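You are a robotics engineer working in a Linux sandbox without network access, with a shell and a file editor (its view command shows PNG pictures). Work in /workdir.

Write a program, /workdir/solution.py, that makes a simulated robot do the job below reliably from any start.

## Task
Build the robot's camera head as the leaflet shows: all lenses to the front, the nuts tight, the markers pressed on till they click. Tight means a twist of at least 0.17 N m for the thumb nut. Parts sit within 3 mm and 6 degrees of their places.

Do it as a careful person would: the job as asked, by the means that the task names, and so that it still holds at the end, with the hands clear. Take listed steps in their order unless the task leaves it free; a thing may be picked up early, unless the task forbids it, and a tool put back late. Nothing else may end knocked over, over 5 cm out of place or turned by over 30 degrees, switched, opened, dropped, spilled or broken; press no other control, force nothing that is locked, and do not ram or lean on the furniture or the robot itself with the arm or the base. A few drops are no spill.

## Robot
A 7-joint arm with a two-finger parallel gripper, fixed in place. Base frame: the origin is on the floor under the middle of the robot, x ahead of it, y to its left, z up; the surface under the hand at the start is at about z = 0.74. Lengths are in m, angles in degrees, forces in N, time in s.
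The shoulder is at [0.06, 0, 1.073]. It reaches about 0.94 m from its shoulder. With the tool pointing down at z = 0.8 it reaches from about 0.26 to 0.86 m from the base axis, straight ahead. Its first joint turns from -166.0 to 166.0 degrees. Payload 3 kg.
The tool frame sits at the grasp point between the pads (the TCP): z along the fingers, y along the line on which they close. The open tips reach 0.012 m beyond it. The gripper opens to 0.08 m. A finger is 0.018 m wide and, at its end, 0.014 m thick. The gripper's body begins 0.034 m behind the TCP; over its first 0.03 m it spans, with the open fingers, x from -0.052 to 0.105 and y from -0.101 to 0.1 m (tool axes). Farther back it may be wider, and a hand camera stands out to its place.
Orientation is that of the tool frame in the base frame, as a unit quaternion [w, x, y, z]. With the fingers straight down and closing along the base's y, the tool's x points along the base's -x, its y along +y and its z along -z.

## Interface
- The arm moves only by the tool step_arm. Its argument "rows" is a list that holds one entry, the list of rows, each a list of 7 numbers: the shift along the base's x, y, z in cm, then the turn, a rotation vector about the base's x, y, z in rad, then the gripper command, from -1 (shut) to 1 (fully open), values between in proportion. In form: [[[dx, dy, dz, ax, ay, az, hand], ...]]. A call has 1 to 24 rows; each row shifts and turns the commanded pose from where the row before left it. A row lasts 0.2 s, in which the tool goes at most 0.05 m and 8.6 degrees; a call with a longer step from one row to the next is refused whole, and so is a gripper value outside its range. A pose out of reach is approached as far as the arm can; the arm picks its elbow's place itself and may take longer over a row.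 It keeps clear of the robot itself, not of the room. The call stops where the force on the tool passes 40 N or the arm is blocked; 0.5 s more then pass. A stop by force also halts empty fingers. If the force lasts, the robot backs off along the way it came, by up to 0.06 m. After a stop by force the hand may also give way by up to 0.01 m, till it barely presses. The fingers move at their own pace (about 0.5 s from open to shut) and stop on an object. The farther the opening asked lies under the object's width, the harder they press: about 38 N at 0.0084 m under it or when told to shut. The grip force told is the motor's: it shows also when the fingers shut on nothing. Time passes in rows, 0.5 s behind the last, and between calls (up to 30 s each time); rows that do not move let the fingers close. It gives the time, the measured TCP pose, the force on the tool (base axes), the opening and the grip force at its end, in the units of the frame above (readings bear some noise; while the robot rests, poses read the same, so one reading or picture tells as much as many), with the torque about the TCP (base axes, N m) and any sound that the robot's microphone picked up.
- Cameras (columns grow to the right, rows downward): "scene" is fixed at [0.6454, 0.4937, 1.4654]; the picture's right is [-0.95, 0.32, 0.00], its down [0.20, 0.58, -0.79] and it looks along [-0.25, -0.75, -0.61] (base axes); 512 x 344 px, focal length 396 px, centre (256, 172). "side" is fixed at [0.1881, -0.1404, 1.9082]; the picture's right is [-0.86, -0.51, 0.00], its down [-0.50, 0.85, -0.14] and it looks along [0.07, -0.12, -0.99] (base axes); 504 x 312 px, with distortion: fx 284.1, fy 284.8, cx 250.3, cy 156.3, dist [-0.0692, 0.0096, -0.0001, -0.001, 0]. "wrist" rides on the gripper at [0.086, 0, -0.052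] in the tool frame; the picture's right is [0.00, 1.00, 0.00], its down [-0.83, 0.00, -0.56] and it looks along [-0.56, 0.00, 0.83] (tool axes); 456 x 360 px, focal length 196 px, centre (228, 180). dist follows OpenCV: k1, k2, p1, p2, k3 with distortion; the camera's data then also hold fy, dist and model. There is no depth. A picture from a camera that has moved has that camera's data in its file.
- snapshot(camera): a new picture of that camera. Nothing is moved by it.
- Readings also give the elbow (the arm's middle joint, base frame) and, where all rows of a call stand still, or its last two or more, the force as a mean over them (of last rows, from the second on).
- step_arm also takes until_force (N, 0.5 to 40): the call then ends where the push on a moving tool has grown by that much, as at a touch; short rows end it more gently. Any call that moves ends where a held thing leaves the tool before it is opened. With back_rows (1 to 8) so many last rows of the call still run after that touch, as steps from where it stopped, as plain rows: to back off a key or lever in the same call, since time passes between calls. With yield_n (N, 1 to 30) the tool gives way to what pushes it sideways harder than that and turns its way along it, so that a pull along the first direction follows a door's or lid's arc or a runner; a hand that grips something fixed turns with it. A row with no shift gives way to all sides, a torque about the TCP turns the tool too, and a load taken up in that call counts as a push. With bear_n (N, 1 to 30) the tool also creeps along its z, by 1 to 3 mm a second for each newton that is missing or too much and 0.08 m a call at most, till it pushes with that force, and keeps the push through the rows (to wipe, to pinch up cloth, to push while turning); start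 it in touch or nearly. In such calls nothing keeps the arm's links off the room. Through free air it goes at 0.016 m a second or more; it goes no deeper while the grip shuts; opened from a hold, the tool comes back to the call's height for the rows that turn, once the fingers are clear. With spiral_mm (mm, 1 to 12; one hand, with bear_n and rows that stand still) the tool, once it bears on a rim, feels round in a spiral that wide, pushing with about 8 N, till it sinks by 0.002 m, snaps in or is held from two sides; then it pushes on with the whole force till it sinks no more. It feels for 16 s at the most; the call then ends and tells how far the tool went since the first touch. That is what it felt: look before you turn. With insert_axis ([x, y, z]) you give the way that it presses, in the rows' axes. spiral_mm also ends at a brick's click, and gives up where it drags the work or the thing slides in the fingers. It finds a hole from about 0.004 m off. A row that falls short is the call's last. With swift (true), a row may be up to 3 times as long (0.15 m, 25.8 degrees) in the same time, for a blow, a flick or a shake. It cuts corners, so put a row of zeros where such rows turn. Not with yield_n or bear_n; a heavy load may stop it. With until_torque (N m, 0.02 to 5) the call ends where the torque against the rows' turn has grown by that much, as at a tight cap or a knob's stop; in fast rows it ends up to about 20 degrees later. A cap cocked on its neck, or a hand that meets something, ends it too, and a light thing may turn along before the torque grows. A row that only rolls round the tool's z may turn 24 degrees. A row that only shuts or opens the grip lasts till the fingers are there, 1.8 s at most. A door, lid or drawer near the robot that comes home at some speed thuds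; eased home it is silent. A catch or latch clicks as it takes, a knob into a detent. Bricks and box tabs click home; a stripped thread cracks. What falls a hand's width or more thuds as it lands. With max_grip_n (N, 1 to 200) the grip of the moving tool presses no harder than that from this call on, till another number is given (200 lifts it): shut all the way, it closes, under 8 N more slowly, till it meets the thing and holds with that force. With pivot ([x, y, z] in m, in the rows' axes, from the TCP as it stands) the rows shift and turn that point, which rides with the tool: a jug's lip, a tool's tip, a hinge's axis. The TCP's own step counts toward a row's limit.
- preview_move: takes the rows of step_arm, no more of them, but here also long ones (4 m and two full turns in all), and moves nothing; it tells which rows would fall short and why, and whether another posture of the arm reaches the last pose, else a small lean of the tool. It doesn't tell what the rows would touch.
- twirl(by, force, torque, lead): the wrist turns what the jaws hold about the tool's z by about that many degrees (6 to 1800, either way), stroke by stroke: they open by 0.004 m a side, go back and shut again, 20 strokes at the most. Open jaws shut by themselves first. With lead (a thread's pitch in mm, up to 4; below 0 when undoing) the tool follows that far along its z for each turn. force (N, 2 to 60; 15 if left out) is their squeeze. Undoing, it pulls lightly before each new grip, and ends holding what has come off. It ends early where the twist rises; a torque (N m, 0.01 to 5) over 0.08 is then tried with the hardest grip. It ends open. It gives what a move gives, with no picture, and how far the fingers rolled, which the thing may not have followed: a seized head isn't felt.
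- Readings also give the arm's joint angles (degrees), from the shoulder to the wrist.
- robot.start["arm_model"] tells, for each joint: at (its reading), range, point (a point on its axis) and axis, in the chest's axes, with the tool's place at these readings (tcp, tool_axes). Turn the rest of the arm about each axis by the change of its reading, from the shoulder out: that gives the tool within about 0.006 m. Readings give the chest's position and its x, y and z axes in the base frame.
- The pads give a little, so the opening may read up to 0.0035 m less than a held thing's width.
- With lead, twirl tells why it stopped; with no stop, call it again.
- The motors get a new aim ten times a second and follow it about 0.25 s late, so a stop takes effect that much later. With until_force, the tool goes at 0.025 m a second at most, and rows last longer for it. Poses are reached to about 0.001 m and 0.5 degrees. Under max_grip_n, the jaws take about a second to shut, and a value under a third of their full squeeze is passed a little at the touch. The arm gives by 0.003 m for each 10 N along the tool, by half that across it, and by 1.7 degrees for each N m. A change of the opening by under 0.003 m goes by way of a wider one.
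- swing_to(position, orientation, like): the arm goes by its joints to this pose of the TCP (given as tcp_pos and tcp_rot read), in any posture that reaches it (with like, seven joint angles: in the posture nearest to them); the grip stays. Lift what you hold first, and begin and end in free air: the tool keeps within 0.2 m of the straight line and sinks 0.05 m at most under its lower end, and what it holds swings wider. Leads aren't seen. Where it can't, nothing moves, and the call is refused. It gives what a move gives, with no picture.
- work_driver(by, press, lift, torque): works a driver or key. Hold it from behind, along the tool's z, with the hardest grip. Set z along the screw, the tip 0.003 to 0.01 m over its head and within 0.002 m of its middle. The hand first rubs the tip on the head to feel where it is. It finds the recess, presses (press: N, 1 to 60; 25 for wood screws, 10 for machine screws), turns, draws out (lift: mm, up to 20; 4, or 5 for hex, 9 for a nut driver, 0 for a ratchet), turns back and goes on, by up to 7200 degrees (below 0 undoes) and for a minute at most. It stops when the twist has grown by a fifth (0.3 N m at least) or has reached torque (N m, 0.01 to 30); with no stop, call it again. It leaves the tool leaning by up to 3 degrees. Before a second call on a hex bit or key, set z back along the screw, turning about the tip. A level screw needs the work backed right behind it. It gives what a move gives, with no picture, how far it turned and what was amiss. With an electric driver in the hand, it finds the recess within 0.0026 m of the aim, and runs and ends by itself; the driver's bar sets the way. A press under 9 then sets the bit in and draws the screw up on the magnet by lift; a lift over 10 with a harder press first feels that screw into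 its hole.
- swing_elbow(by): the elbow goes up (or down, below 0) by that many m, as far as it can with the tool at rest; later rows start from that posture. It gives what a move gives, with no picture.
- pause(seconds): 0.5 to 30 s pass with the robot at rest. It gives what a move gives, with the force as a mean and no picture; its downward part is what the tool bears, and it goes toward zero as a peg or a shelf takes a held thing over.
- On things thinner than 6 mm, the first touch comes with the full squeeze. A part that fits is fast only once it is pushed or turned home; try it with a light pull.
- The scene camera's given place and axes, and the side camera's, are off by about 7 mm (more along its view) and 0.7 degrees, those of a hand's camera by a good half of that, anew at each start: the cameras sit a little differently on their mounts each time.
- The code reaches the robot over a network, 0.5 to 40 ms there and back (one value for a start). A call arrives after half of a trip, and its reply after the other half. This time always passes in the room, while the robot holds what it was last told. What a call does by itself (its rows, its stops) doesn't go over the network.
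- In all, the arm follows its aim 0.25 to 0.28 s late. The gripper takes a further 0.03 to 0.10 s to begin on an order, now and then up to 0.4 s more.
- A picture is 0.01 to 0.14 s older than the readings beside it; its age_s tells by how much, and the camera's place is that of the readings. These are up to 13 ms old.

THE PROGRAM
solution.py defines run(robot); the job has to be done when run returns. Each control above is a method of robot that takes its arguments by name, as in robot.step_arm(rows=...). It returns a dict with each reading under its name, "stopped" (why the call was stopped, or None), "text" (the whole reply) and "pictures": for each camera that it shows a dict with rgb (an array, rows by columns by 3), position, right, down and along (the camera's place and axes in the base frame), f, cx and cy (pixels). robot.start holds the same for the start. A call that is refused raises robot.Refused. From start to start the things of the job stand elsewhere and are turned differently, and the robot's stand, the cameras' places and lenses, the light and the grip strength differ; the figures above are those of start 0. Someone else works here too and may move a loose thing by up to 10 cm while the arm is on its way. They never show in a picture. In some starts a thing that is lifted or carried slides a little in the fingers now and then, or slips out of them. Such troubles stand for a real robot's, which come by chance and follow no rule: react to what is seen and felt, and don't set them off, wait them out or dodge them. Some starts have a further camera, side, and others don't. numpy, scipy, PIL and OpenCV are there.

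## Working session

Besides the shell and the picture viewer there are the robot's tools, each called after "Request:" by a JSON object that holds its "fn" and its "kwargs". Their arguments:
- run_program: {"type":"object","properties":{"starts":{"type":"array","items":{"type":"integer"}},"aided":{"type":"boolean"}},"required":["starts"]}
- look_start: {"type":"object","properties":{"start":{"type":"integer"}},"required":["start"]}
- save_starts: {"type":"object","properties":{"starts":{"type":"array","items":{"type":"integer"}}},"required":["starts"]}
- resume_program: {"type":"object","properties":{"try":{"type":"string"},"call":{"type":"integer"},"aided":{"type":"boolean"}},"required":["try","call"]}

Start 0 reads:
clock: 0.0
tcp_pos: [0.0435, -0.4149, 1.0636]
tcp_rot: [0.0, 0.0, 1.0, 0.0]
ft_force: [0.1, 1.1, 0.1]
torque: [0.0, 0.03, -0.02]
gripper_width: 0.08
gripper_force: 0.1
joint angles: [-90.9, -22.5, -1.3, 143.4, -0.6, 59.1, -91.8]
elbow: [0.0608, 0.0473, 1.3973]
chest position: [-0.0, -0.0, 1.0729]
chest axes: [[1.0, 0.0004, 0.0], [-0.0004, 1.0, 0.0], [0.0, 0.0, 1.0]]
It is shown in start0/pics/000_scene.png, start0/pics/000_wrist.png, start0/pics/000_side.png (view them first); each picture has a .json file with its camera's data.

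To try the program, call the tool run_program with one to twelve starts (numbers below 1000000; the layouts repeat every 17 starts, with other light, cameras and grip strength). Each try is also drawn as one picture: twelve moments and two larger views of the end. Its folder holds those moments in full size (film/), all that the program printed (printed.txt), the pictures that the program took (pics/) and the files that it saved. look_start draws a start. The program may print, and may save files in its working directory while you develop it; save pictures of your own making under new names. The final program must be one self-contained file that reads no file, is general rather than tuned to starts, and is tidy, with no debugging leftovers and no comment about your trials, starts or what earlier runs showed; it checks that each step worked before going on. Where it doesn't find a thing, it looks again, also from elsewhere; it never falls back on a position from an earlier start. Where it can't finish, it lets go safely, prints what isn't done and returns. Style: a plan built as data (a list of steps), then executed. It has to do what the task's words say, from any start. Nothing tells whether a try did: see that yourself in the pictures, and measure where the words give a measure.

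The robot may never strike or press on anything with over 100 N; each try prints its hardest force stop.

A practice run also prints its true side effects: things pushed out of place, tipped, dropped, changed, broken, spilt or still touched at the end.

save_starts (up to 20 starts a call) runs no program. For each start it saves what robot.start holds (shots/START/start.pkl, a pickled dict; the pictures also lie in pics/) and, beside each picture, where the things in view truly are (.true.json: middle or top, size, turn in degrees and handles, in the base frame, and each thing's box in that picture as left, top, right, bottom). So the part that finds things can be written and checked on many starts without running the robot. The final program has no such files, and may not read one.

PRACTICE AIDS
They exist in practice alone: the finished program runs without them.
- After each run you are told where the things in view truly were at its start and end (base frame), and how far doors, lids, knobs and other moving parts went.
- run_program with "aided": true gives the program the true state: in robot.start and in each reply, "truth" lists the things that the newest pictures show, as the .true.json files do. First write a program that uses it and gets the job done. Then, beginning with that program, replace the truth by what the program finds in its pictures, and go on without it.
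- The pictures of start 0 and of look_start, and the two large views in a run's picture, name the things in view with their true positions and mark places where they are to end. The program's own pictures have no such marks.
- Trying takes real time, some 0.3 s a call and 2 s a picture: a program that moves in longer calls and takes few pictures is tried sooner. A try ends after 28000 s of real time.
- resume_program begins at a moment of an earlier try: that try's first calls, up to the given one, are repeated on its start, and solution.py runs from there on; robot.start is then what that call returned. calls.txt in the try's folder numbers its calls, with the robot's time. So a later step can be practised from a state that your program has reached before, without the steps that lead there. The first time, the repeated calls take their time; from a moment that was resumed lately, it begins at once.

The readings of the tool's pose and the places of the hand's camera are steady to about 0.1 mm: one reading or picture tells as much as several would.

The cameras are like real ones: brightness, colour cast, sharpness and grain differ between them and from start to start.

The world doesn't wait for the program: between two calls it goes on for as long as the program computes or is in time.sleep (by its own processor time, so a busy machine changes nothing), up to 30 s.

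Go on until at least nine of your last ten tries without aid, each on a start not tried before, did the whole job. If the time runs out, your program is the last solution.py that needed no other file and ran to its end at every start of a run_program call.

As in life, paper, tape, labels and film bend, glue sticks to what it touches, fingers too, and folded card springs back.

```bash
cd /workdir; ls -laR . | head -60; cat start0/pics/*.json; nproc; free -g; python3 --version
```

```text
.:
total 16
drwxr-xr-x  4 agent agent 4096 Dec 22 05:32 .
drwxr-xr-x 22 root  root  4096 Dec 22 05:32 ..
drwxr-xr-x  2 agent agent 4096 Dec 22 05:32 pics
drwxr-xr-x  3 agent agent 4096 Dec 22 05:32 start0

./pics:
total 8
drwxr-xr-x 2 agent agent 4096 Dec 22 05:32 .
drwxr-xr-x 4 agent agent 4096 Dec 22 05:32 ..

./start0:
total 12
drwxr-xr-x 3 agent agent 4096 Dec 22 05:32 .
drwxr-xr-x 4 agent agent 4096 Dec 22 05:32 ..
drwxr-xr-x 2 agent agent 4096 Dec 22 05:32 pics

./start0/pics:
total 692
drwxr-xr-x 2 agent agent   4096 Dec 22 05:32 .
drwxr-xr-x 3 agent agent   4096 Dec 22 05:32 ..
-rw-r--r-- 1 agent agent    197 Jan  1  1970 000_scene.json
-rw-r--r-- 1 agent agent 244703 Jan  1  1970 000_scene.png
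-rw-r--r-- 1 agent agent    278 Jan  1  1970 000_side.json
-rw-r--r-- 1 agent agent 208124 Jan  1  1970 000_side.png
-rw-r--r-- 1 agent agent    196 Jan  1  1970 000_wrist.json
-rw-r--r-- 1 agent agent 230286 Jan  1  1970 000_wrist.png
{"position": [0.6454, 0.4937, 1.4654], "right": [-0.948, 0.3184, 0.0], "down": [0.1954, 0.5819, -0.7895], "along": [-0.2513, -0.7484, -0.6138], "f": 395.9, "cx": 256.0, "cy": 172.0, "age_s": 0.128}{"position": [0.1881, -0.1404, 1.9082], "right": [-0.8605, -0.5094, 0.0], "down": [-0.5047, 0.8525, -0.1362], "along": [0.0694, -0.1172, -0.9907], "f": 284.1, "cx": 250.3, "cy": 156.3, "fy": 284.8, "dist": [-0.0692, 0.0096, -0.0001, -0.001, 0], "model": "radial", "age_s": 0.11}{"position": [-0.0428, -0.4148, 1.1158], "right": [0.001, 1.0, 0.0009], "down": [0.8268, -0.0013, 0.5625], "along": [0.5625, 0.0001, -0.8268], "f": 195.8, "cx": 228.0, "cy": 180.0, "age_s": 0.127}2
               total        used        free      shared  buff/cache   available
Mem:               3           0           3           0           0           3
Swap:              0           0           0
Python 3.13.15
```

View /workdir/start0/pics/000_scene.png

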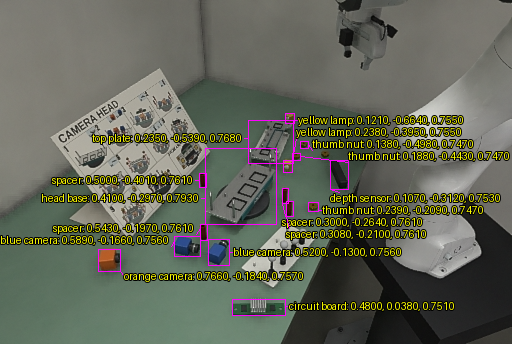

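View /workdir/start0/pics/000_wrist.png

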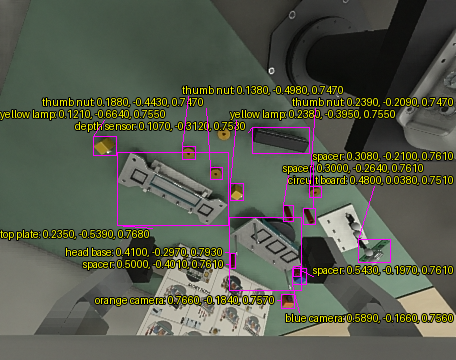

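View /workdir/start0/pics/000_side.png

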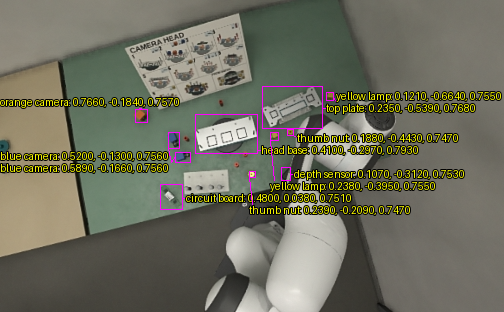

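Request:
{"fn": "save_starts", "kwargs": {"starts": [0,1,2,3,4,5,6,7,8,9,10,11,12,13,14,15,16]}}

```text
shots/0: start.pkl, pics/000_scene.true.json, pics/000_wrist.true.json, pics/000_side.true.json
shots/1: start.pkl, pics/000_scene.true.json, pics/000_wrist.true.json, pics/000_side.true.json
shots/2: start.pkl, pics/000_scene.true.json, pics/000_wrist.true.json, pics/000_side.true.json
shots/3: start.pkl, pics/000_scene.true.json, pics/000_wrist.true.json, pics/000_side.true.json
shots/4: start.pkl, pics/000_scene.true.json, pics/000_wrist.true.json, pics/000_side.true.json
shots/5: start.pkl, pics/000_scene.true.json, pics/000_wrist.true.json, pics/000_side.true.json
shots/6: start.pkl, pics/000_scene.true.json, pics/000_wrist.true.json, pics/000_side.true.json
shots/7: start.pkl, pics/000_scene.true.json, pics/000_wrist.true.json, pics/000_side.true.json
shots/8: start.pkl, pics/000_scene.true.json, pics/000_wrist.true.json, pics/000_side.true.json
shots/9: start.pkl, pics/000_scene.true.json, pics/000_wrist.true.json, pics/000_side.true.json
shots/10: start.pkl, pics/000_scene.true.json, pics/000_wrist.true.json, pics/000_side.true.json
shots/11: start.pkl, pics/000_scene.true.json, pics/000_wrist.true.json, pics/000_side.true.json
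shots/12: start.pkl, pics/000_scene.true.json, pics/000_wrist.true.json, pics/000_side.true.json
shots/13: start.pkl, pics/000_scene.true.json, pics/000_wrist.true.json, pics/000_side.true.json
shots/14: start.pkl, pics/000_scene.true.json, pics/000_wrist.true.json, pics/000_side.true.json
shots/15: start.pkl, pics/000_scene.true.json, pics/000_wrist.true.json, pics/000_side.true.json
shots/16: start.pkl, pics/000_scene.true.json, pics/000_wrist.true.json, pics/000_side.true.json
```

Request:
{"fn": "look_start", "kwargs": {"start": 1}}

```text
clock: 0.0
tcp_pos: [0.4362, 0.0184, 1.003]
tcp_rot: [0.0, 0.0, 1.0, 0.0]
ft_force: [-0.9, -0.1, 0.1]
torque: [0.03, 0.0, -0.03]
gripper_width: 0.08
gripper_force: 0.0
joint angles: [2.6, -24.9, 0.2, 155.0, 0.1, 49.9, 2.7]
elbow: [0.0056, -0.0021, 1.3939]
chest position: [-0.0001, 0.0002, 1.073]
chest axes: [[1.0, 0.0, 0.0], [0.0, 1.0, 0.0], [0.0, 0.0, 1.0]]
pictures: runs/002_start1/pics/000_scene.png, runs/002_start1/pics/000_wrist.png, runs/002_start1/pics/000_side.png
```

```bash
cd /workdir; ls -R shots/0 runs; cat shots/0/pics/000_scene.true.json; echo; python3 -c "
import pickle
d=pickle.load(open('shots/0/start.pkl','rb'))
for k,v in d.items():
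    if k=='pictures':
        for c,p in v.items(): print(c,{a:(b.shape if a=='rgb' else b) for a,b in p.items()})
    else: print(k,v)
"; pip list 2>/dev/null
```

```text
runs:
002_start1

runs/002_start1:
pics

runs/002_start1/pics:
000_scene.json
000_scene.png
000_side.json
000_side.png
000_wrist.json
000_wrist.png

shots/0:
pics
start.pkl

shots/0/pics:
000_scene.json
000_scene.png
000_scene.true.json
000_side.json
000_side.png
000_side.true.json
000_wrist.json
000_wrist.png
000_wrist.true.json
{"time_s": 0.0, "things": [{"name": "head base", "centre": [0.41, -0.297, 0.793], "size": [0.24, 0.148, 0.105], "yaw": -135.0, "tilt": 0, "foot_top_z": [0.74, 0.845], "box": [205, 148, 276, 224]}, {"name": "blue camera", "centre": [0.52, -0.13, 0.756], "size": [0.03, 0.056, 0.032], "yaw": -45.0, "tilt": 0, "foot_top_z": [0.74, 0.772], "box": [208, 239, 229, 265]}, {"name": "blue camera", "centre": [0.589, -0.166, 0.756], "size": [0.03, 0.056, 0.032], "yaw": -124.0, "tilt": 0, "foot_top_z": [0.74, 0.772], "box": [174, 236, 200, 256]}, {"name": "orange camera", "centre": [0.766, -0.184, 0.757], "size": [0.036, 0.042, 0.034], "yaw": -101.0, "tilt": 0, "foot_top_z": [0.74, 0.774], "box": [98, 249, 120, 271]}, {"name": "circuit board", "centre": [0.48, 0.038, 0.751], "size": [0.11, 0.026, 0.022], "yaw": 162.0, "tilt": 0, "foot_top_z": [0.74, 0.762], "box": [232, 299, 285, 315]}, {"name": "spacer", "centre": [0.3, -0.264, 0.761], "size": [0.015, 0.015, 0.042], "yaw": -115.0, "tilt": 0, "foot_top_z": [0.74, 0.782], "box": [282, 188, 288, 203]}, {"name": "spacer", "centre": [0.5, -0.401, 0.761], "size": [0.015, 0.015, 0.042], "yaw": 124.0, "tilt": 0, "foot_top_z": [0.74, 0.782], "box": [199, 173, 206, 187]}, {"name": "spacer", "centre": [0.543, -0.197, 0.761], "size": [0.015, 0.015,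 0.042], "yaw": -118.0, "tilt": 0, "foot_top_z": [0.74, 0.782], "box": [200, 224, 207, 240]}, {"name": "spacer", "centre": [0.308, -0.21, 0.761], "size": [0.015, 0.015, 0.042], "yaw": 134.0, "tilt": 0, "foot_top_z": [0.74, 0.782], "box": [286, 201, 293, 216]}, {"name": "top plate", "centre": [0.235, -0.539, 0.768], "size": [0.24, 0.088, 0.016], "yaw": -125.0, "tilt": 0, "foot_top_z": [0.76, 0.776], "box": [248, 120, 293, 163]}, {"name": "depth sensor", "centre": [0.107, -0.312, 0.753], "size": [0.11, 0.024, 0.027], "yaw": -103.0, "tilt": 0, "foot_top_z": [0.74, 0.767], "box": [330, 160, 348, 189]}, {"name": "yellow lamp", "centre": [0.238, -0.395, 0.755], "size": [0.022, 0.025, 0.03], "yaw": 144.0, "tilt": 0, "foot_top_z": [0.74, 0.77], "box": [283, 160, 292, 172]}, {"name": "yellow lamp", "centre": [0.121, -0.664, 0.755], "size": [0.022, 0.025, 0.03], "yaw": 117.0, "tilt": 0, "foot_top_z": [0.74, 0.77], "box": [285, 113, 294, 123]}, {"name": "thumb nut", "centre": [0.239, -0.209, 0.747], "size": [0.024, 0.024, 0.015], "yaw": 134.0, "tilt": 0, "foot_top_z": [0.74, 0.755], "box": [308, 202, 318, 211]}, {"name": "thumb nut", "centre": [0.188, -0.443, 0.747], "size": [0.024, 0.024, 0.015], "yaw": -99.0, "tilt": 0, "foot_top_z": [0.74, 0.755], "box": [292, 153, 300, 160]}, {"name": "thumb nut", "centre": [0.138, -0.498, 0.747], "size": [0.024, 0.024, 0.015], "yaw": -158.0, "tilt": 0, "foot_top_z": [0.74, 0.755], "box": [300, 141, 308, 148]}]}
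stopped None
text clock: 0.0
tcp_pos: [0.0435, -0.4149, 1.0636]
tcp_rot: [0.0, 0.0, 1.0, 0.0]
ft_force: [0.1, 1.1, 0.1]
torque: [0.0, 0.03, -0.02]
gripper_width: 0.08
gripper_force: 0.1
joint angles: [-90.9, -22.5, -1.3, 143.4, -0.6, 59.1, -91.8]
elbow: [0.0608, 0.0473, 1.3973]
chest position: [-0.0, -0.0, 1.0729]
chest axes: [[1.0, 0.0004, 0.0], [-0.0004, 1.0, 0.0], [0.0, 0.0, 1.0]]
clock 0.0
tcp_pos [0.0435, -0.4149, 1.0636]
tcp_rot [0.0, 0.0, 1.0, 0.0]
ft_force [0.1, 1.1, 0.1]
torque [0.0, 0.03, -0.02]
gripper_width 0.08
gripper_force 0.1
joint angles [-90.9, -22.5, -1.3, 143.4, -0.6, 59.1, -91.8]
elbow [0.0608, 0.0473, 1.3973]
chest position [-0.0, -0.0, 1.0729]
chest axes [[1.0, 0.0004, 0.0], [-0.0004, 1.0, 0.0], [0.0, 0.0, 1.0]]
scene {'position': array([0.6454, 0.4937, 1.4654]), 'right': array([-0.948 ,  0.3184,  0.    ]), 'down': array([ 0.1954,  0.5819, -0.7895]), 'along': array([-0.2513, -0.7484, -0.6138]), 'f': 395.9, 'cx': 256.0, 'cy': 172.0, 'age_s': 0.128, 'rgb': (344, 512, 3)}
wrist {'position': array([-0.0428, -0.4148,  1.1158]), 'right': array([1.e-03, 1.e+00, 9.e-04]), 'down': array([ 0.8268, -0.0013,  0.5625]), 'along': array([ 5.625e-01,  1.000e-04, -8.268e-01]), 'f': 195.8, 'cx': 228.0, 'cy': 180.0, 'age_s': 0.127, 'rgb': (360, 456, 3)}
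side {'position': array([ 0.1881, -0.1404,  1.9082]), 'right': array([-0.8605, -0.5094,  0.    ]), 'down': array([-0.5047,  0.8525, -0.1362]), 'along': array([ 0.0694, -0.1172, -0.9907]), 'f': 284.1, 'cx': 250.3, 'cy': 156.3, 'fy': 284.8, 'dist': array([-0.0692,  0.0096, -0.0001, -0.001 ,  0.    ]), 'model': 'radial', 'age_s': 0.11, 'rgb': (312, 504, 3)}
arm_model {'at': [-90.88, -22.55, -1.34, 143.4, -0.6, 59.14, -91.83], 'range': [[-164.0, 164.0], [-99.0, 99.0], [-164.0, 164.0], [6.0, 174.0], [-164.0, 164.0], [-33.0, 179.0], [-209.0, 119.0]], 'point': [[0.06, 0.0, 0.0], [0.06, 0.0, 0.0], [0.0619, 0.1212, 0.2918], [0.0588, 0.045, 0.3235], [0.0461, -0.3267, 0.1974], [0.0461, -0.3267, 0.1974], [0.0433, -0.4147, 0.0904]], 'axis': [[0.0, 0.0, 1.0], [0.9999, -0.0154, 0.0], [0.0059, 0.3834, 0.9236], [0.9993, -0.037, 0.009], [-0.0272, -0.8581, -0.5128], [0.9995, -0.0317, 0.0001], [0.0001, -0.0001, -1.0]], 'slides': [False, False, False, False, False, False, False], 'tcp': [0.0433, -0.4147, -0.0096], 'tool_axes': [[-1.0, -0.0003, -0.0001], [-0.0003, 1.0, -0.0001], [0.0001, -0.0001, -1.0]]}
```

View /workdir/runs/002_start1/pics/000_scene.png

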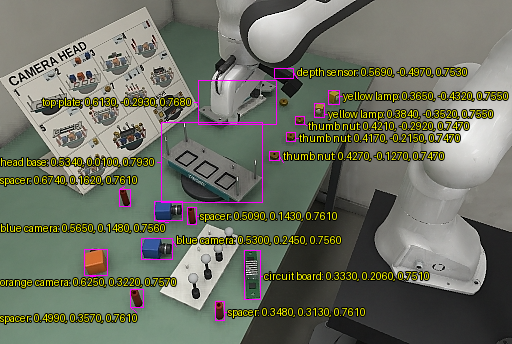

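View /workdir/runs/002_start1/pics/000_wrist.png

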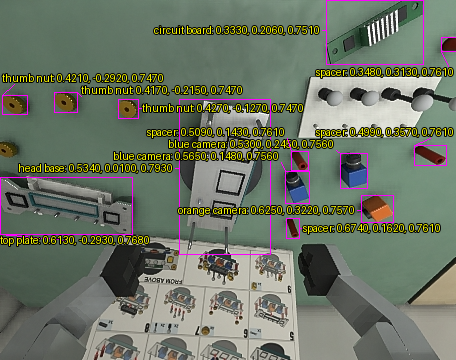

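```bash
cd /workdir; mkdir -p v; python3 -c "
from PIL import Image
import glob
for cam in ['scene','wrist']:
  ims=[Image.open(f'shots/{i}/pics/000_{cam}.png') for i in range(17)]
  for k in range(0,17,6):
    sub=ims[k:k+6]
    W=max(i.width for i in sub);H=max(i.height for i in sub)
    m=Image.new('RGB',(W*3,H*2))
    for j,i in enumerate(sub): m.paste(i,((j%3)*W,(j//3)*H))
    m.save(f'v/m_{cam}_{k}.png')
im=Image.open('shots/1/pics/000_scene.png');im.resize((im.width*3,im.height*3),Image.LANCZOS).save('v/a.png')
"; python3 -c "
import json,glob
for i in range(17):
    th={}
    for c in ['scene','wrist','side']:
        try: d=json.load(open(f'shots/{i}/pics/000_{c}.true.json'))
        except: continue
        for t in d['things']: th[(t['name'],tuple(t['centre']))]=t
    print(i)
    for k in sorted(th): 
        t=th[k]; print('   ',t['name'],t['centre'],t['size'],t['yaw'],t['tilt'],t['foot_top_z'], {a:b for a,b in t.items() if a not in ('name','centre','size','yaw','tilt','foot_top_z','box')})
" > v/truth.txt; head -80 v/truth.txt; grep 'head base' v/truth.txt
```

```text
0
    blue camera [0.52, -0.13, 0.756] [0.03, 0.056, 0.032] -45.0 0 [0.74, 0.772] {}
    blue camera [0.589, -0.166, 0.756] [0.03, 0.056, 0.032] -124.0 0 [0.74, 0.772] {}
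    circuit board [0.48, 0.038, 0.751] [0.11, 0.026, 0.022] 162.0 0 [0.74, 0.762] {}
    depth sensor [0.107, -0.312, 0.753] [0.11, 0.024, 0.027] -103.0 0 [0.74, 0.767] {}
    head base [0.41, -0.297, 0.793] [0.24, 0.148, 0.105] -135.0 0 [0.74, 0.845] {}
    orange camera [0.766, -0.184, 0.757] [0.036, 0.042, 0.034] -101.0 0 [0.74, 0.774] {}
    spacer [0.3, -0.264, 0.761] [0.015, 0.015, 0.042] -115.0 0 [0.74, 0.782] {}
    spacer [0.308, -0.21, 0.761] [0.015, 0.015, 0.042] 134.0 0 [0.74, 0.782] {}
    spacer [0.5, -0.401, 0.761] [0.015, 0.015, 0.042] 124.0 0 [0.74, 0.782] {}
    spacer [0.543, -0.197, 0.761] [0.015, 0.015, 0.042] -118.0 0 [0.74, 0.782] {}
    thumb nut [0.138, -0.498, 0.747] [0.024, 0.024, 0.015] -158.0 0 [0.74, 0.755] {}
    thumb nut [0.188, -0.443, 0.747] [0.024, 0.024, 0.015] -99.0 0 [0.74, 0.755] {}
    thumb nut [0.239, -0.209, 0.747] [0.024, 0.024, 0.015] 134.0 0 [0.74, 0.755] {}
    top plate [0.235, -0.539, 0.768] [0.24, 0.088, 0.016] -125.0 0 [0.76, 0.776] {}
    yellow lamp [0.121, -0.664, 0.755] [0.022, 0.025, 0.03] 117.0 0 [0.74, 0.77] {}
    yellow lamp [0.238, -0.395, 0.755] [0.022, 0.025, 0.03] 144.0 0 [0.74, 0.77] {}
1
    blue camera [0.53, 0.245, 0.756] [0.03, 0.056, 0.032] -69.0 0 [0.74, 0.772] {}
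    blue camera [0.565, 0.148, 0.756] [0.03, 0.056, 0.032] -64.0 0 [0.74, 0.772] {}
    circuit board [0.333, 0.206, 0.751] [0.11, 0.026, 0.022] 119.0 0 [0.74, 0.762] {}
    depth sensor [0.569, -0.497, 0.753] [0.11, 0.024, 0.027] -24.0 0 [0.74, 0.767] {}
    head base [0.534, 0.01, 0.793] [0.24, 0.148, 0.105] 168.0 0 [0.74, 0.845] {}
    orange camera [0.625, 0.322, 0.757] [0.036, 0.042, 0.034] 42.0 0 [0.74, 0.774] {}
    spacer [0.348, 0.313, 0.761] [0.015, 0.015, 0.042] 132.0 0 [0.74, 0.782] {}
    spacer [0.499, 0.357, 0.761] [0.015, 0.015, 0.042] 164.0 0 [0.74, 0.782] {}
    spacer [0.509, 0.143, 0.761] [0.015, 0.015, 0.042] 87.0 0 [0.74, 0.782] {}
    spacer [0.674, 0.162, 0.761] [0.015, 0.015, 0.042] -146.0 0 [0.74, 0.782] {}
    thumb nut [0.417, -0.215, 0.747] [0.024, 0.024, 0.015] -80.0 0 [0.74, 0.755] {}
    thumb nut [0.421, -0.292, 0.747] [0.024, 0.024, 0.015] -75.0 0 [0.74, 0.755] {}
    thumb nut [0.427, -0.127, 0.747] [0.024, 0.024, 0.015] 124.0 0 [0.74, 0.755] {}
    top plate [0.613, -0.293, 0.768] [0.24, 0.088, 0.016] -107.0 0 [0.76, 0.776] {}
    yellow lamp [0.365, -0.432, 0.755] [0.022, 0.025, 0.03] -112.0 0 [0.74, 0.77] {}
    yellow lamp [0.384, -0.352, 0.755] [0.022, 0.025, 0.03] -176.0 0 [0.74, 0.77] {}
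2
    blue camera [0.269, 0.754, 0.756] [0.03, 0.056, 0.032] -79.0 0 [0.74, 0.772] {}
    blue camera [0.328, 0.69, 0.756] [0.03, 0.056, 0.032] -50.0 0 [0.74, 0.772] {}
    circuit board [0.031, 0.765, 0.751] [0.11, 0.026, 0.022] 87.0 0 [0.74, 0.762] {}
    depth sensor [0.328, 0.391, 0.753] [0.11, 0.024, 0.027] -173.0 0 [0.74, 0.767] {}
    head base [0.442, 0.537, 0.793] [0.24, 0.148, 0.105] -32.0 0 [0.74, 0.845] {}
    orange camera [0.212, 0.84, 0.757] [0.036, 0.042, 0.034] -20.0 0 [0.74, 0.774] {}
    spacer [0.063, 0.585, 0.761] [0.015, 0.015, 0.042] -20.0 0 [0.74, 0.782] {}
    spacer [0.129, 0.455, 0.761] [0.015, 0.015, 0.042] 87.0 0 [0.74, 0.782] {}
    spacer [0.179, 0.428, 0.761] [0.015, 0.015, 0.042] 51.0 0 [0.74, 0.782] {}
    spacer [0.285, 0.505, 0.761] [0.015, 0.015, 0.042] -62.0 0 [0.74, 0.782] {}
    thumb nut [0.353, 0.306, 0.747] [0.024, 0.024, 0.015] -100.0 0 [0.74, 0.755] {}
    thumb nut [0.507, 0.304, 0.747] [0.024, 0.024, 0.015] 31.0 0 [0.74, 0.755] {}
    thumb nut [0.536, 0.255, 0.747] [0.024, 0.024, 0.015] -62.0 0 [0.74, 0.755] {}
    top plate [0.644, 0.332, 0.768] [0.24, 0.088, 0.016] -56.0 0 [0.76, 0.776] {}
    yellow lamp [0.423, 0.313, 0.755] [0.022, 0.025, 0.03] -66.0 0 [0.74, 0.77] {}
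    yellow lamp [0.578, 0.058, 0.755] [0.022, 0.025, 0.03] -28.0 0 [0.74, 0.77] {}
3
    blue camera [0.284, 0.615, 0.756] [0.03, 0.056, 0.032] -106.0 0 [0.74, 0.772] {}
    blue camera [0.413, 0.508, 0.756] [0.03, 0.056, 0.032] 19.0 0 [0.74, 0.772] {}
    circuit board [0.183, 0.649, 0.751] [0.11, 0.026, 0.022] 3.0 0 [0.74, 0.762] {}
    depth sensor [0.595, 0.261, 0.753] [0.11, 0.024, 0.027] -34.0 0 [0.74, 0.767] {}
    head base [0.481, 0.376, 0.793] [0.24, 0.148, 0.105] 37.0 0 [0.74, 0.845] {}
    orange camera [0.42, 0.656, 0.757] [0.036, 0.042, 0.034] -71.0 0 [0.74, 0.774] {}
    spacer [0.15, 0.49, 0.761] [0.015, 0.015, 0.042] -125.0 0 [0.74, 0.782] {}
    spacer [0.293, 0.303, 0.761] [0.015, 0.015, 0.042] -148.0 0 [0.74, 0.782] {}
    spacer [0.476, 0.706, 0.761] [0.015, 0.015, 0.042] 79.0 0 [0.74, 0.782] {}
    spacer [0.477, 0.579, 0.761] [0.015, 0.015, 0.042] -161.0 0 [0.74, 0.782] {}
    thumb nut [0.459, 0.159, 0.747] [0.024, 0.024, 0.015] -25.0 0 [0.74, 0.755] {}
    thumb nut [0.523, 0.13, 0.747] [0.024, 0.024, 0.015] -13.0 0 [0.74, 0.755] {}
    thumb nut [0.534, 0.21, 0.747] [0.024, 0.024, 0.015] -80.0 0 [0.74, 0.755] {}
    top plate [0.779, 0.227, 0.768] [0.24, 0.088, 0.016] -54.0 0 [0.76, 0.776] {}
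    yellow lamp [0.563, 0.059, 0.755] [0.022, 0.025, 0.03] 50.0 0 [0.74, 0.77] {}
    yellow lamp [0.763, 0.106, 0.755] [0.022, 0.025, 0.03] -23.0 0 [0.74, 0.77] {}
4
    blue camera [0.604, 0.165, 0.756] [0.03, 0.056, 0.032] -66.0 0 [0.74, 0.772] {}
    blue camera [0.621, 0.334, 0.756] [0.03, 0.056, 0.032] 117.0 0 [0.74, 0.772] {}
    circuit board [0.516, 0.315, 0.751] [0.11, 0.026, 0.022] -86.0 0 [0.74, 0.762] {}
    depth sensor [0.312, 0.005, 0.753] [0.11, 0.024, 0.027] 78.0 0 [0.74, 0.767] {}
    head base [0.487, 0.016, 0.793] [0.24, 0.148, 0.105] 177.0 0 [0.74, 0.845] {}
    orange camera [0.564, 0.44, 0.757] [0.036, 0.042, 0.034] -78.0 0 [0.74, 0.774] {}
    spacer [0.334, 0.17, 0.761] [0.015, 0.015, 0.042] 148.0 0 [0.74, 0.782] {}
    spacer [0.4, 0.535, 0.761] [0.015, 0.015, 0.042] 53.0 0 [0.74, 0.782] {}
    spacer [0.451, 0.125, 0.761] [0.015, 0.015, 0.042] -158.0 0 [0.74, 0.782] {}
    spacer [0.72, 0.363, 0.761] [0.015, 0.015, 0.042] -147.0 0 [0.74, 0.782] {}
    thumb nut [0.339, -0.173, 0.747] [0.024, 0.024, 0.015] -74.0 0 [0.74, 0.755] {}
    head base [0.41, -0.297, 0.793] [0.24, 0.148, 0.105] -135.0 0 [0.74, 0.845] {}
    head base [0.534, 0.01, 0.793] [0.24, 0.148, 0.105] 168.0 0 [0.74, 0.845] {}
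    head base [0.442, 0.537, 0.793] [0.24, 0.148, 0.105] -32.0 0 [0.74, 0.845] {}
    head base [0.481, 0.376, 0.793] [0.24, 0.148, 0.105] 37.0 0 [0.74, 0.845] {}
    head base [0.487, 0.016, 0.793] [0.24, 0.148, 0.105] 177.0 0 [0.74, 0.845] {}
    head base [0.541, 0.379, 0.793] [0.24, 0.148, 0.105] -46.0 0 [0.74, 0.845] {}
    head base [0.601, 0.408, 0.793] [0.24, 0.148, 0.105] -128.0 0 [0.74, 0.845] {}
    head base [0.501, 0.398, 0.793] [0.24, 0.148, 0.105] 149.0 0 [0.74, 0.845] {}
    head base [0.435, 0.415, 0.793] [0.24, 0.148, 0.105] -42.0 0 [0.74, 0.845] {}
    head base [0.091, 0.548, 0.793] [0.24, 0.148, 0.105] -179.0 0 [0.74, 0.845] {}
    head base [0.316, 0.42, 0.793] [0.24, 0.148, 0.105] 29.0 0 [0.74, 0.845] {}
    head base [0.403, 0.445, 0.793] [0.24, 0.148, 0.105] -45.0 0 [0.74, 0.845] {}
    head base [0.403, 0.445, 0.793] [0.24, 0.148, 0.105] -45.0 0 [0.74, 0.845] {}
    head base [0.372, 0.429, 0.793] [0.24, 0.148, 0.105] -147.0 0 [0.74, 0.845] {}
    head base [0.523, 0.446, 0.793] [0.24, 0.148, 0.105] -36.0 0 [0.74, 0.845] {}
    head base [0.519, -0.082, 0.793] [0.24, 0.148, 0.105] -104.0 0 [0.74, 0.845] {}
    head base [0.583, 0.032, 0.793] [0.24, 0.148, 0.105] -92.0 0 [0.74, 0.845] {}
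```

View /workdir/v/a.png

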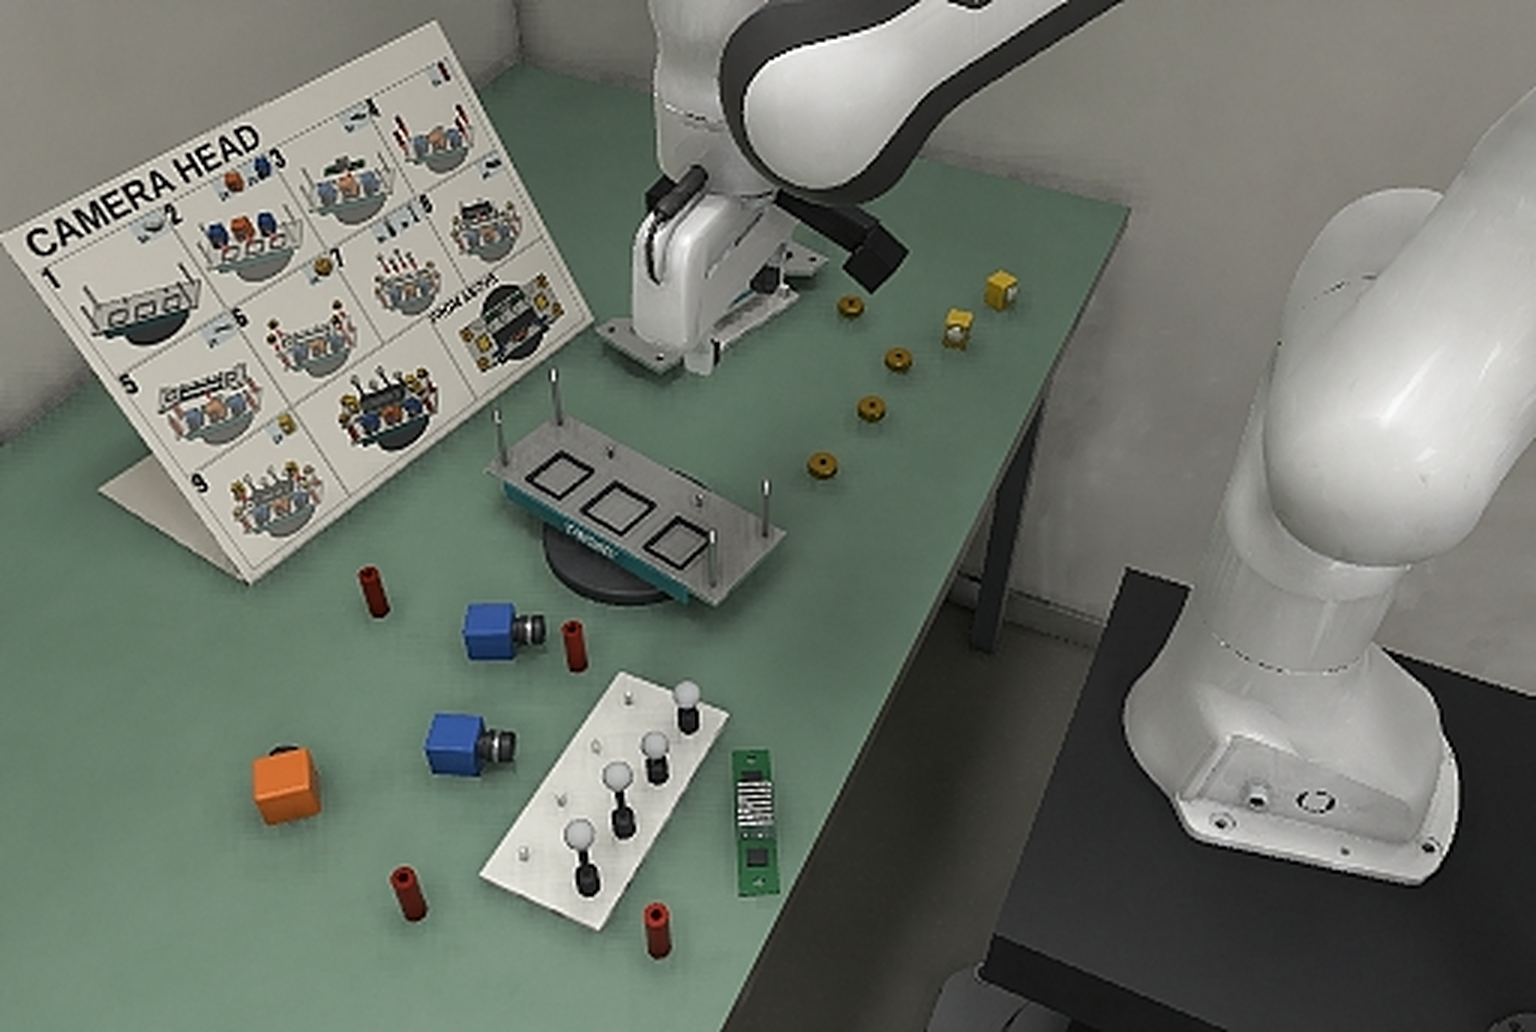

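View /workdir/v/m_scene_0.png

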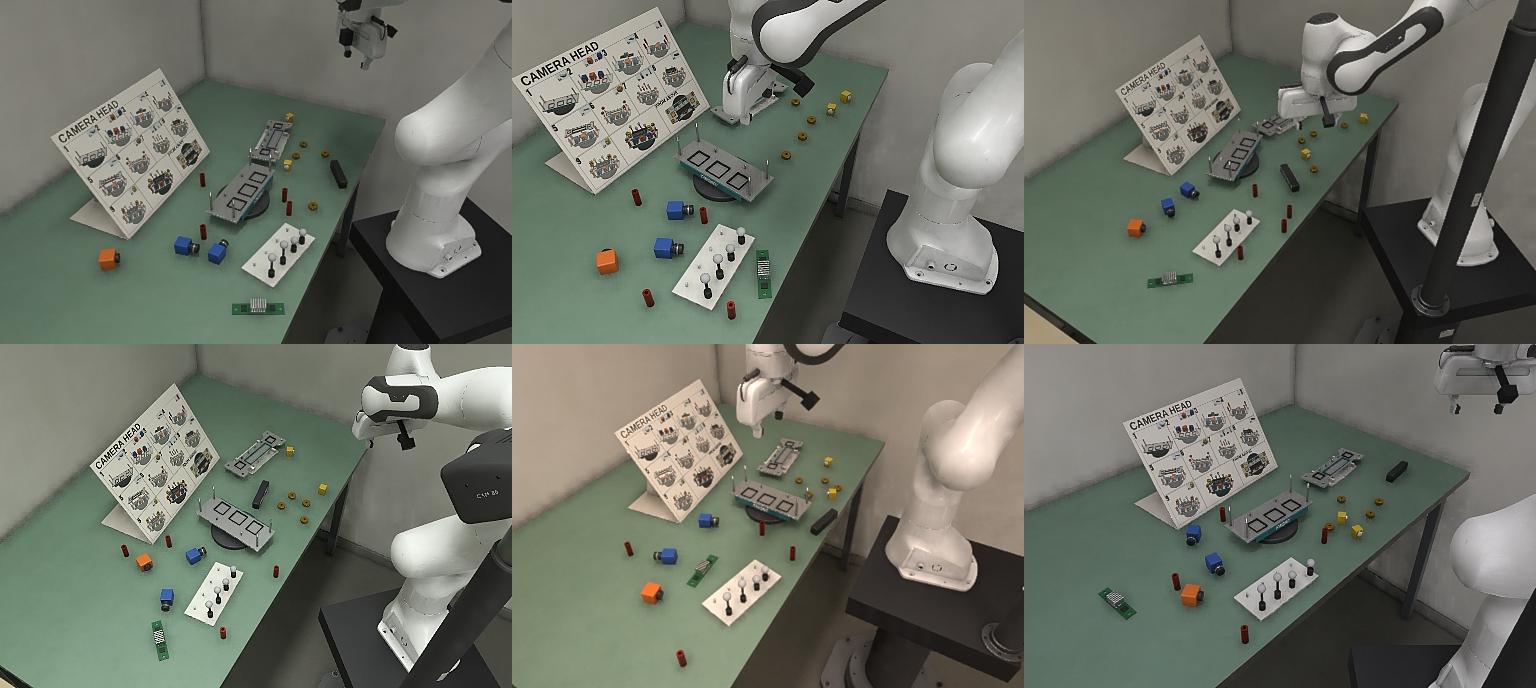

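View /workdir/v/m_scene_6.png

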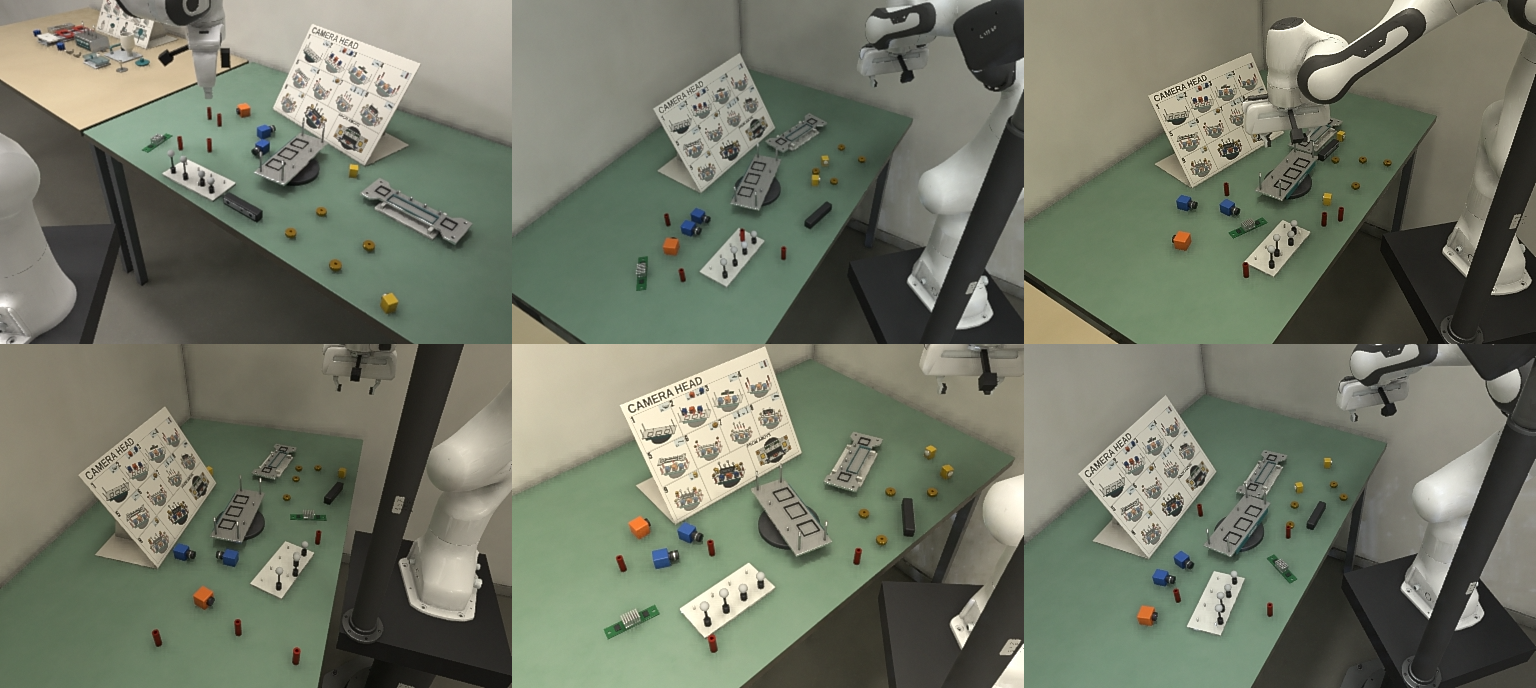

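View /workdir/v/m_scene_12.png

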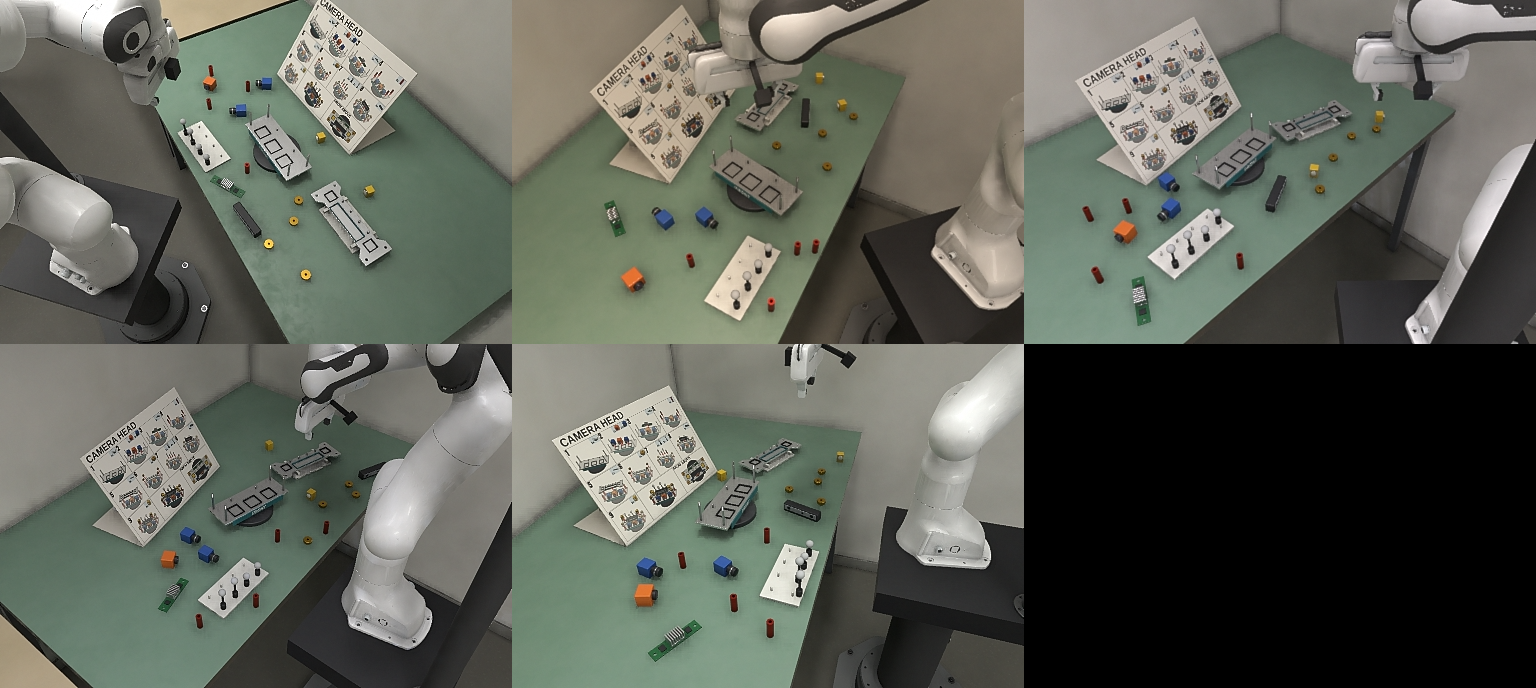

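```bash
cd /workdir; mkdir -p dev; cat > dev/tools.py <<'EOF'
import numpy as np, pickle, json, cv2
from scipy.spatial.transform import Rotation as Rot
def ray(p,u,v):
    x=(u-p['cx'])/p['f']; y=(v-p['cy'])/p.get('fy',p['f'])
    if 'dist' in p:
        K=np.array([[p['f'],0,p['cx']],[0,p['fy'],p['cy']],[0,0,1]])
        x,y=cv2.undistortPoints(np.array([[[u,v]]],float),K,np.array(p['dist'],float))[0,0]
    d=x*np.array(p['right'])+y*np.array(p['down'])+np.array(p['along'])
    return np.array(p['position']),d/np.linalg.norm(d)
def onz(p,u,v,z):
    o,d=ray(p,u,v); return o+d*(z-o[2])/d[2]
def tri(obs):
    A=np.zeros((3,3));b=np.zeros(3)
    for p,u,v in obs:
        o,d=ray(p,u,v);M=np.eye(3)-np.outer(d,d);A+=M;b+=M@o
    return np.linalg.solve(A,b)
EOF
python3 -c "
import sys;sys.path.insert(0,'dev')
from tools import *
d=pickle.load(open('shots/1/start.pkl','rb'));p=d['pictures']['scene']
a=onz(p,248/3,583/3,.742);b=onz(p,595/3,320/3,.742);print(a,b,np.linalg.norm(a-b))
e=(b-a)/np.linalg.norm(b-a)
for q,(u,v) in ((a,(0,237/3)),(b,(436/3,20/3))):
  o,r=ray(p,u,v); t=((q-o)@e)/(r@e); print(o+t*r)
for i in range(17):
  d=pickle.load(open(f'shots/{i}/start.pkl','rb'))
  w=d['pictures']['wrist']
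  R=Rot.from_quat(np.roll(d['tcp_rot'],-1)).as_matrix()
  print(i,d['tcp_pos'],d['tcp_rot'],w['f'],w['rgb'].shape,w.get('dist'),np.round(R.T@(w['position']-d['tcp_pos']),4),np.round(R.T@w['along'],3),d['arm_model']['point'][0],d['chest position'],list(d['pictures']), d['pictures']['scene']['f'],d['pictures']['scene'].get('dist'))
"

```

```text
[0.77519064 0.19249506 0.742     ] [ 0.7049232  -0.21904551  0.742     ] 0.4174962883838321
[0.91706075 0.16827182 1.00234484]
[ 0.8516242  -0.24409359  1.00087237]
0 [0.0435, -0.4149, 1.0636] [0.0, 0.0, 1.0, 0.0] 195.8 (360, 456, 3) None [ 0.0863  0.0001 -0.0522] [-0.562  0.     0.827] [0.06, 0.0, 0.0] [-0.0, -0.0, 1.0729] ['scene', 'wrist', 'side'] 395.9 None
1 [0.4362, 0.0184, 1.003] [0.0, 0.0, 1.0, 0.0] 195.8 (360, 456, 3) None [ 0.0869 -0.0002 -0.0526] [-0.563  0.001  0.826] [0.06, 0.0, 0.0] [-0.0001, 0.0002, 1.073] ['scene', 'wrist', 'side'] 428.9 None
2 [0.2573, 0.3401, 0.9935] [0.0, 0.0, 1.0, 0.0] 195.8 (360, 456, 3) None [ 0.0867  0.0002 -0.0528] [-0.562  0.001  0.827] [0.06, 0.0, 0.0] [0.0, 0.0001, 1.0728] ['scene', 'wrist', 'side'] 472.6 None
3 [0.4448, -0.0401, 1.042] [0.0, 0.0, 1.0, 0.0] 195.8 (360, 456, 3) None [ 0.0864 -0.0003 -0.0525] [-0.562 -0.001  0.827] [0.06, 0.0, 0.0] [0.0001, -0.0, 1.0732] ['scene', 'wrist', 'side'] 472.6 None
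4 [0.4237, 0.1277, 1.0896] [0.0, 0.0, 1.0, 0.0] 195.8 (360, 456, 3) None [ 0.0863 -0.0002 -0.0526] [-0.562  0.001  0.827] [0.06, 0.0, 0.0] [0.0, 0.0001, 1.0729] ['scene', 'wrist', 'side'] 360.9 None
5 [0.4928, -0.0604, 1.098] [0.0, 0.0, 1.0, 0.0] 195.8 (360, 456, 3) None [ 0.085   0.     -0.0502] [-0.563 -0.     0.827] [0.06, 0.0, 0.0] [0.0002, 0.0001, 1.073] ['scene', 'wrist', 'side'] 418.4 None
6 [0.3895, 0.4022, 1.0002] [0.0, 0.0, 1.0, 0.0] 195.8 (360, 456, 3) None [ 0.0863  0.     -0.0523] [-0.563 -0.     0.826] [0.06, 0.0, 0.0] [0.0002, 0.0001, 1.0729] ['scene', 'wrist', 'side'] 417.2 None
7 [0.522, -0.0067, 1.0694] [0.0, 0.0, 1.0, 0.0] 195.8 (360, 456, 3) None [ 0.0863  0.0003 -0.0525] [-0.562 -0.001  0.827] [0.06, 0.0, 0.0] [-0.0001, -0.0002, 1.073] ['scene', 'wrist', 'side'] 472.6 None
8 [0.2505, 0.4621, 1.0271] [0.0, 0.0, 1.0, 0.0] 195.8 (360, 456, 3) None [ 0.086   0.0001 -0.0527] [-0.563  0.     0.827] [0.06, 0.0, 0.0] [-0.0, 0.0, 1.073] ['scene', 'wrist', 'side'] 472.6 None
9 [0.3893, 0.2896, 1.076] [0.0, 0.0, 1.0, 0.0] 195.8 (360, 456, 3) None [ 0.0867 -0.0003 -0.0524] [-0.563  0.     0.827] [0.06, 0.0, 0.0] [0.0002, -0.0, 1.073] ['scene', 'wrist', 'side'] 366.7 None
10 [0.4225, 0.0669, 1.0571] [0.0, 0.0, 1.0, 0.0] 195.8 (360, 456, 3) None [ 0.0862  0.     -0.0526] [-0.563 -0.     0.827] [0.06, 0.0, 0.0] [0.0001, 0.0002, 1.073] ['scene', 'wrist', 'side'] 472.6 None
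11 [0.44, 0.0417, 1.0498] [0.0, 0.0, 1.0, 0.0] 195.8 (360, 456, 3) None [ 0.0863  0.0004 -0.0524] [-0.563 -0.001  0.826] [0.06, 0.0, 0.0] [0.0001, 0.0001, 1.0729] ['scene', 'wrist', 'side'] 472.6 None
12 [0.1211, 0.3638, 1.0316] [0.0, 0.0, 1.0, 0.0] 195.8 (360, 456, 3) None [ 0.0857 -0.0003 -0.0515] [-0.562  0.001  0.827] [0.06, 0.0, 0.0] [0.0001, -0.0, 1.073] ['scene', 'wrist', 'side'] 349.1 None
13 [0.3434, 0.4421, 1.0806] [0.0, 0.0, 1.0, 0.0] 195.8 (360, 456, 3) None [ 0.0866  0.     -0.0525] [-0.562  0.001  0.827] [0.06, 0.0, 0.0] [-0.0, -0.0, 1.0731] ['scene', 'wrist', 'side'] 403.8 None
14 [0.3651, 0.0943, 1.0717] [0.0, 0.0, 1.0, 0.0] 195.8 (360, 456, 3) None [ 0.0865 -0.0002 -0.0525] [-0.562 -0.001  0.827] [0.06, 0.0, 0.0] [-0.0, -0.0, 1.0728] ['scene', 'wrist', 'side'] 427.6 None
15 [0.4068, -0.2613, 0.9934] [0.0, 0.0, 1.0, 0.0] 195.8 (360, 456, 3) None [ 0.0862  0.0003 -0.0526] [-0.564 -0.001  0.826] [0.06, 0.0, 0.0] [-0.0, 0.0, 1.073] ['scene', 'wrist', 'side'] 472.6 None
16 [0.4061, -0.0761, 1.0859] [0.0, 0.0, 1.0, 0.0] 195.8 (360, 456, 3) None [ 0.0864  0.0003 -0.0523] [-0.562  0.     0.827] [0.06, 0.0, 0.0] [-0.0001, -0.0001, 1.0729] ['scene', 'wrist', 'side'] 393.6 None
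```

```bash
cd /workdir; cat > dev/xlib.py <<'EOF'
import numpy as np, pickle, time, cv2
from scipy.spatial.transform import Rotation as Rot
CAM_P=np.array([0.0863,0,-0.0524]); CAM_R=np.array([[0,1,0],[-0.8268,0,-0.5625],[-0.5625,0,0.8268]]).T
def q2R(q): return Rot.from_quat(np.roll(q,-1)).as_matrix()
def R2q(R): return [float(x) for x in np.roll(Rot.from_matrix(R).as_quat(),1)]
def Rz(a): return Rot.from_euler('z',a,degrees=True).as_matrix()
DOWN=np.diag([-1.,1,-1])
class X:
    def __init__(s,robot):
        s.r=robot; s.last=robot.start; s.hand=1.; s.n=0
    @property
    def p(s): return np.array(s.last['tcp_pos'])
    @property
    def R(s): return q2R(s.last['tcp_rot'])
    def step(s,rows,**k):
        s.last=s.r.step_arm(rows=[[[float(x) for x in r] for r in rows]],**k); return s.last
    def goto(s,p,R=None,v=0.045,**k):
        R=s.R if R is None else R
        d=np.array(p)-s.p; w=Rot.from_matrix(R@s.R.T).as_rotvec()
        n=int(max(1,np.ceil(np.linalg.norm(d)/v),np.ceil(np.linalg.norm(w)/0.14)))
        rows=[list(d/n*100)+list(w/n)+[s.hand]]*n
        for i in range(0,n,24):
            s.step(rows[i:i+24],**k)
            if s.last['stopped']: print('stopped',s.last['stopped']);break
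        return s.last
    def camto(s,c,along,right):
        along=np.array(along,float);along/=np.linalg.norm(along);right=np.array(right,float);right-=along*(along@right);right/=np.linalg.norm(right)
        R=np.array([right,np.cross(along,right),along]).T@CAM_R.T
        return s.goto(np.array(c)-R@CAM_P,R)
    def snap(s,name,cam='wrist'):
        r=s.r.snapshot(camera=cam)
        d={k:r[k] for k in r if k!='pictures'}; d['pic']=dict(r['pictures'][cam]); d['last']={k:s.last[k] for k in ('tcp_pos','tcp_rot')}
        pickle.dump(d,open(f'{name}.pkl','wb')); return d
EOF
cat > dev/e1.py <<'EOF'
def run(robot):
    x=X(robot)
    print(robot.start.keys()); print(robot.start.get('truth'))
    a=np.array([0.775,0.192,0.742]);b=np.array([0.705,-0.219,0.742]);up=np.array([0.144,-0.0245,0.26])
    e=(b-a)/np.linalg.norm(b-a); n=np.cross(e,up); n/=np.linalg.norm(n)
    if n[2]<0:n=-n
    t=time.time()
    x.goto(x.p+[0,0,0.02]);print(time.time()-t,x.last['text'],x.last.keys(),list(x.last['pictures']))
    for j,h in enumerate([0.76,0.47,0.2]):
        for i in (range(4) if j%2==0 else range(3,-1,-1)):
            c=a+(b-a)*(0.14+0.24*i)+up*(h-0.04)+n*0.125
            x.camto(c,-n,-e)
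            t=time.time()
            d=x.snap(f'leaf{j}{i}')
            print(j,i,time.time()-t,x.last['stopped'],d['pic']['position']-c)
    print(d['text'])
EOF
cat dev/xlib.py dev/e1.py > solution.py
```

```text
(no output)
```

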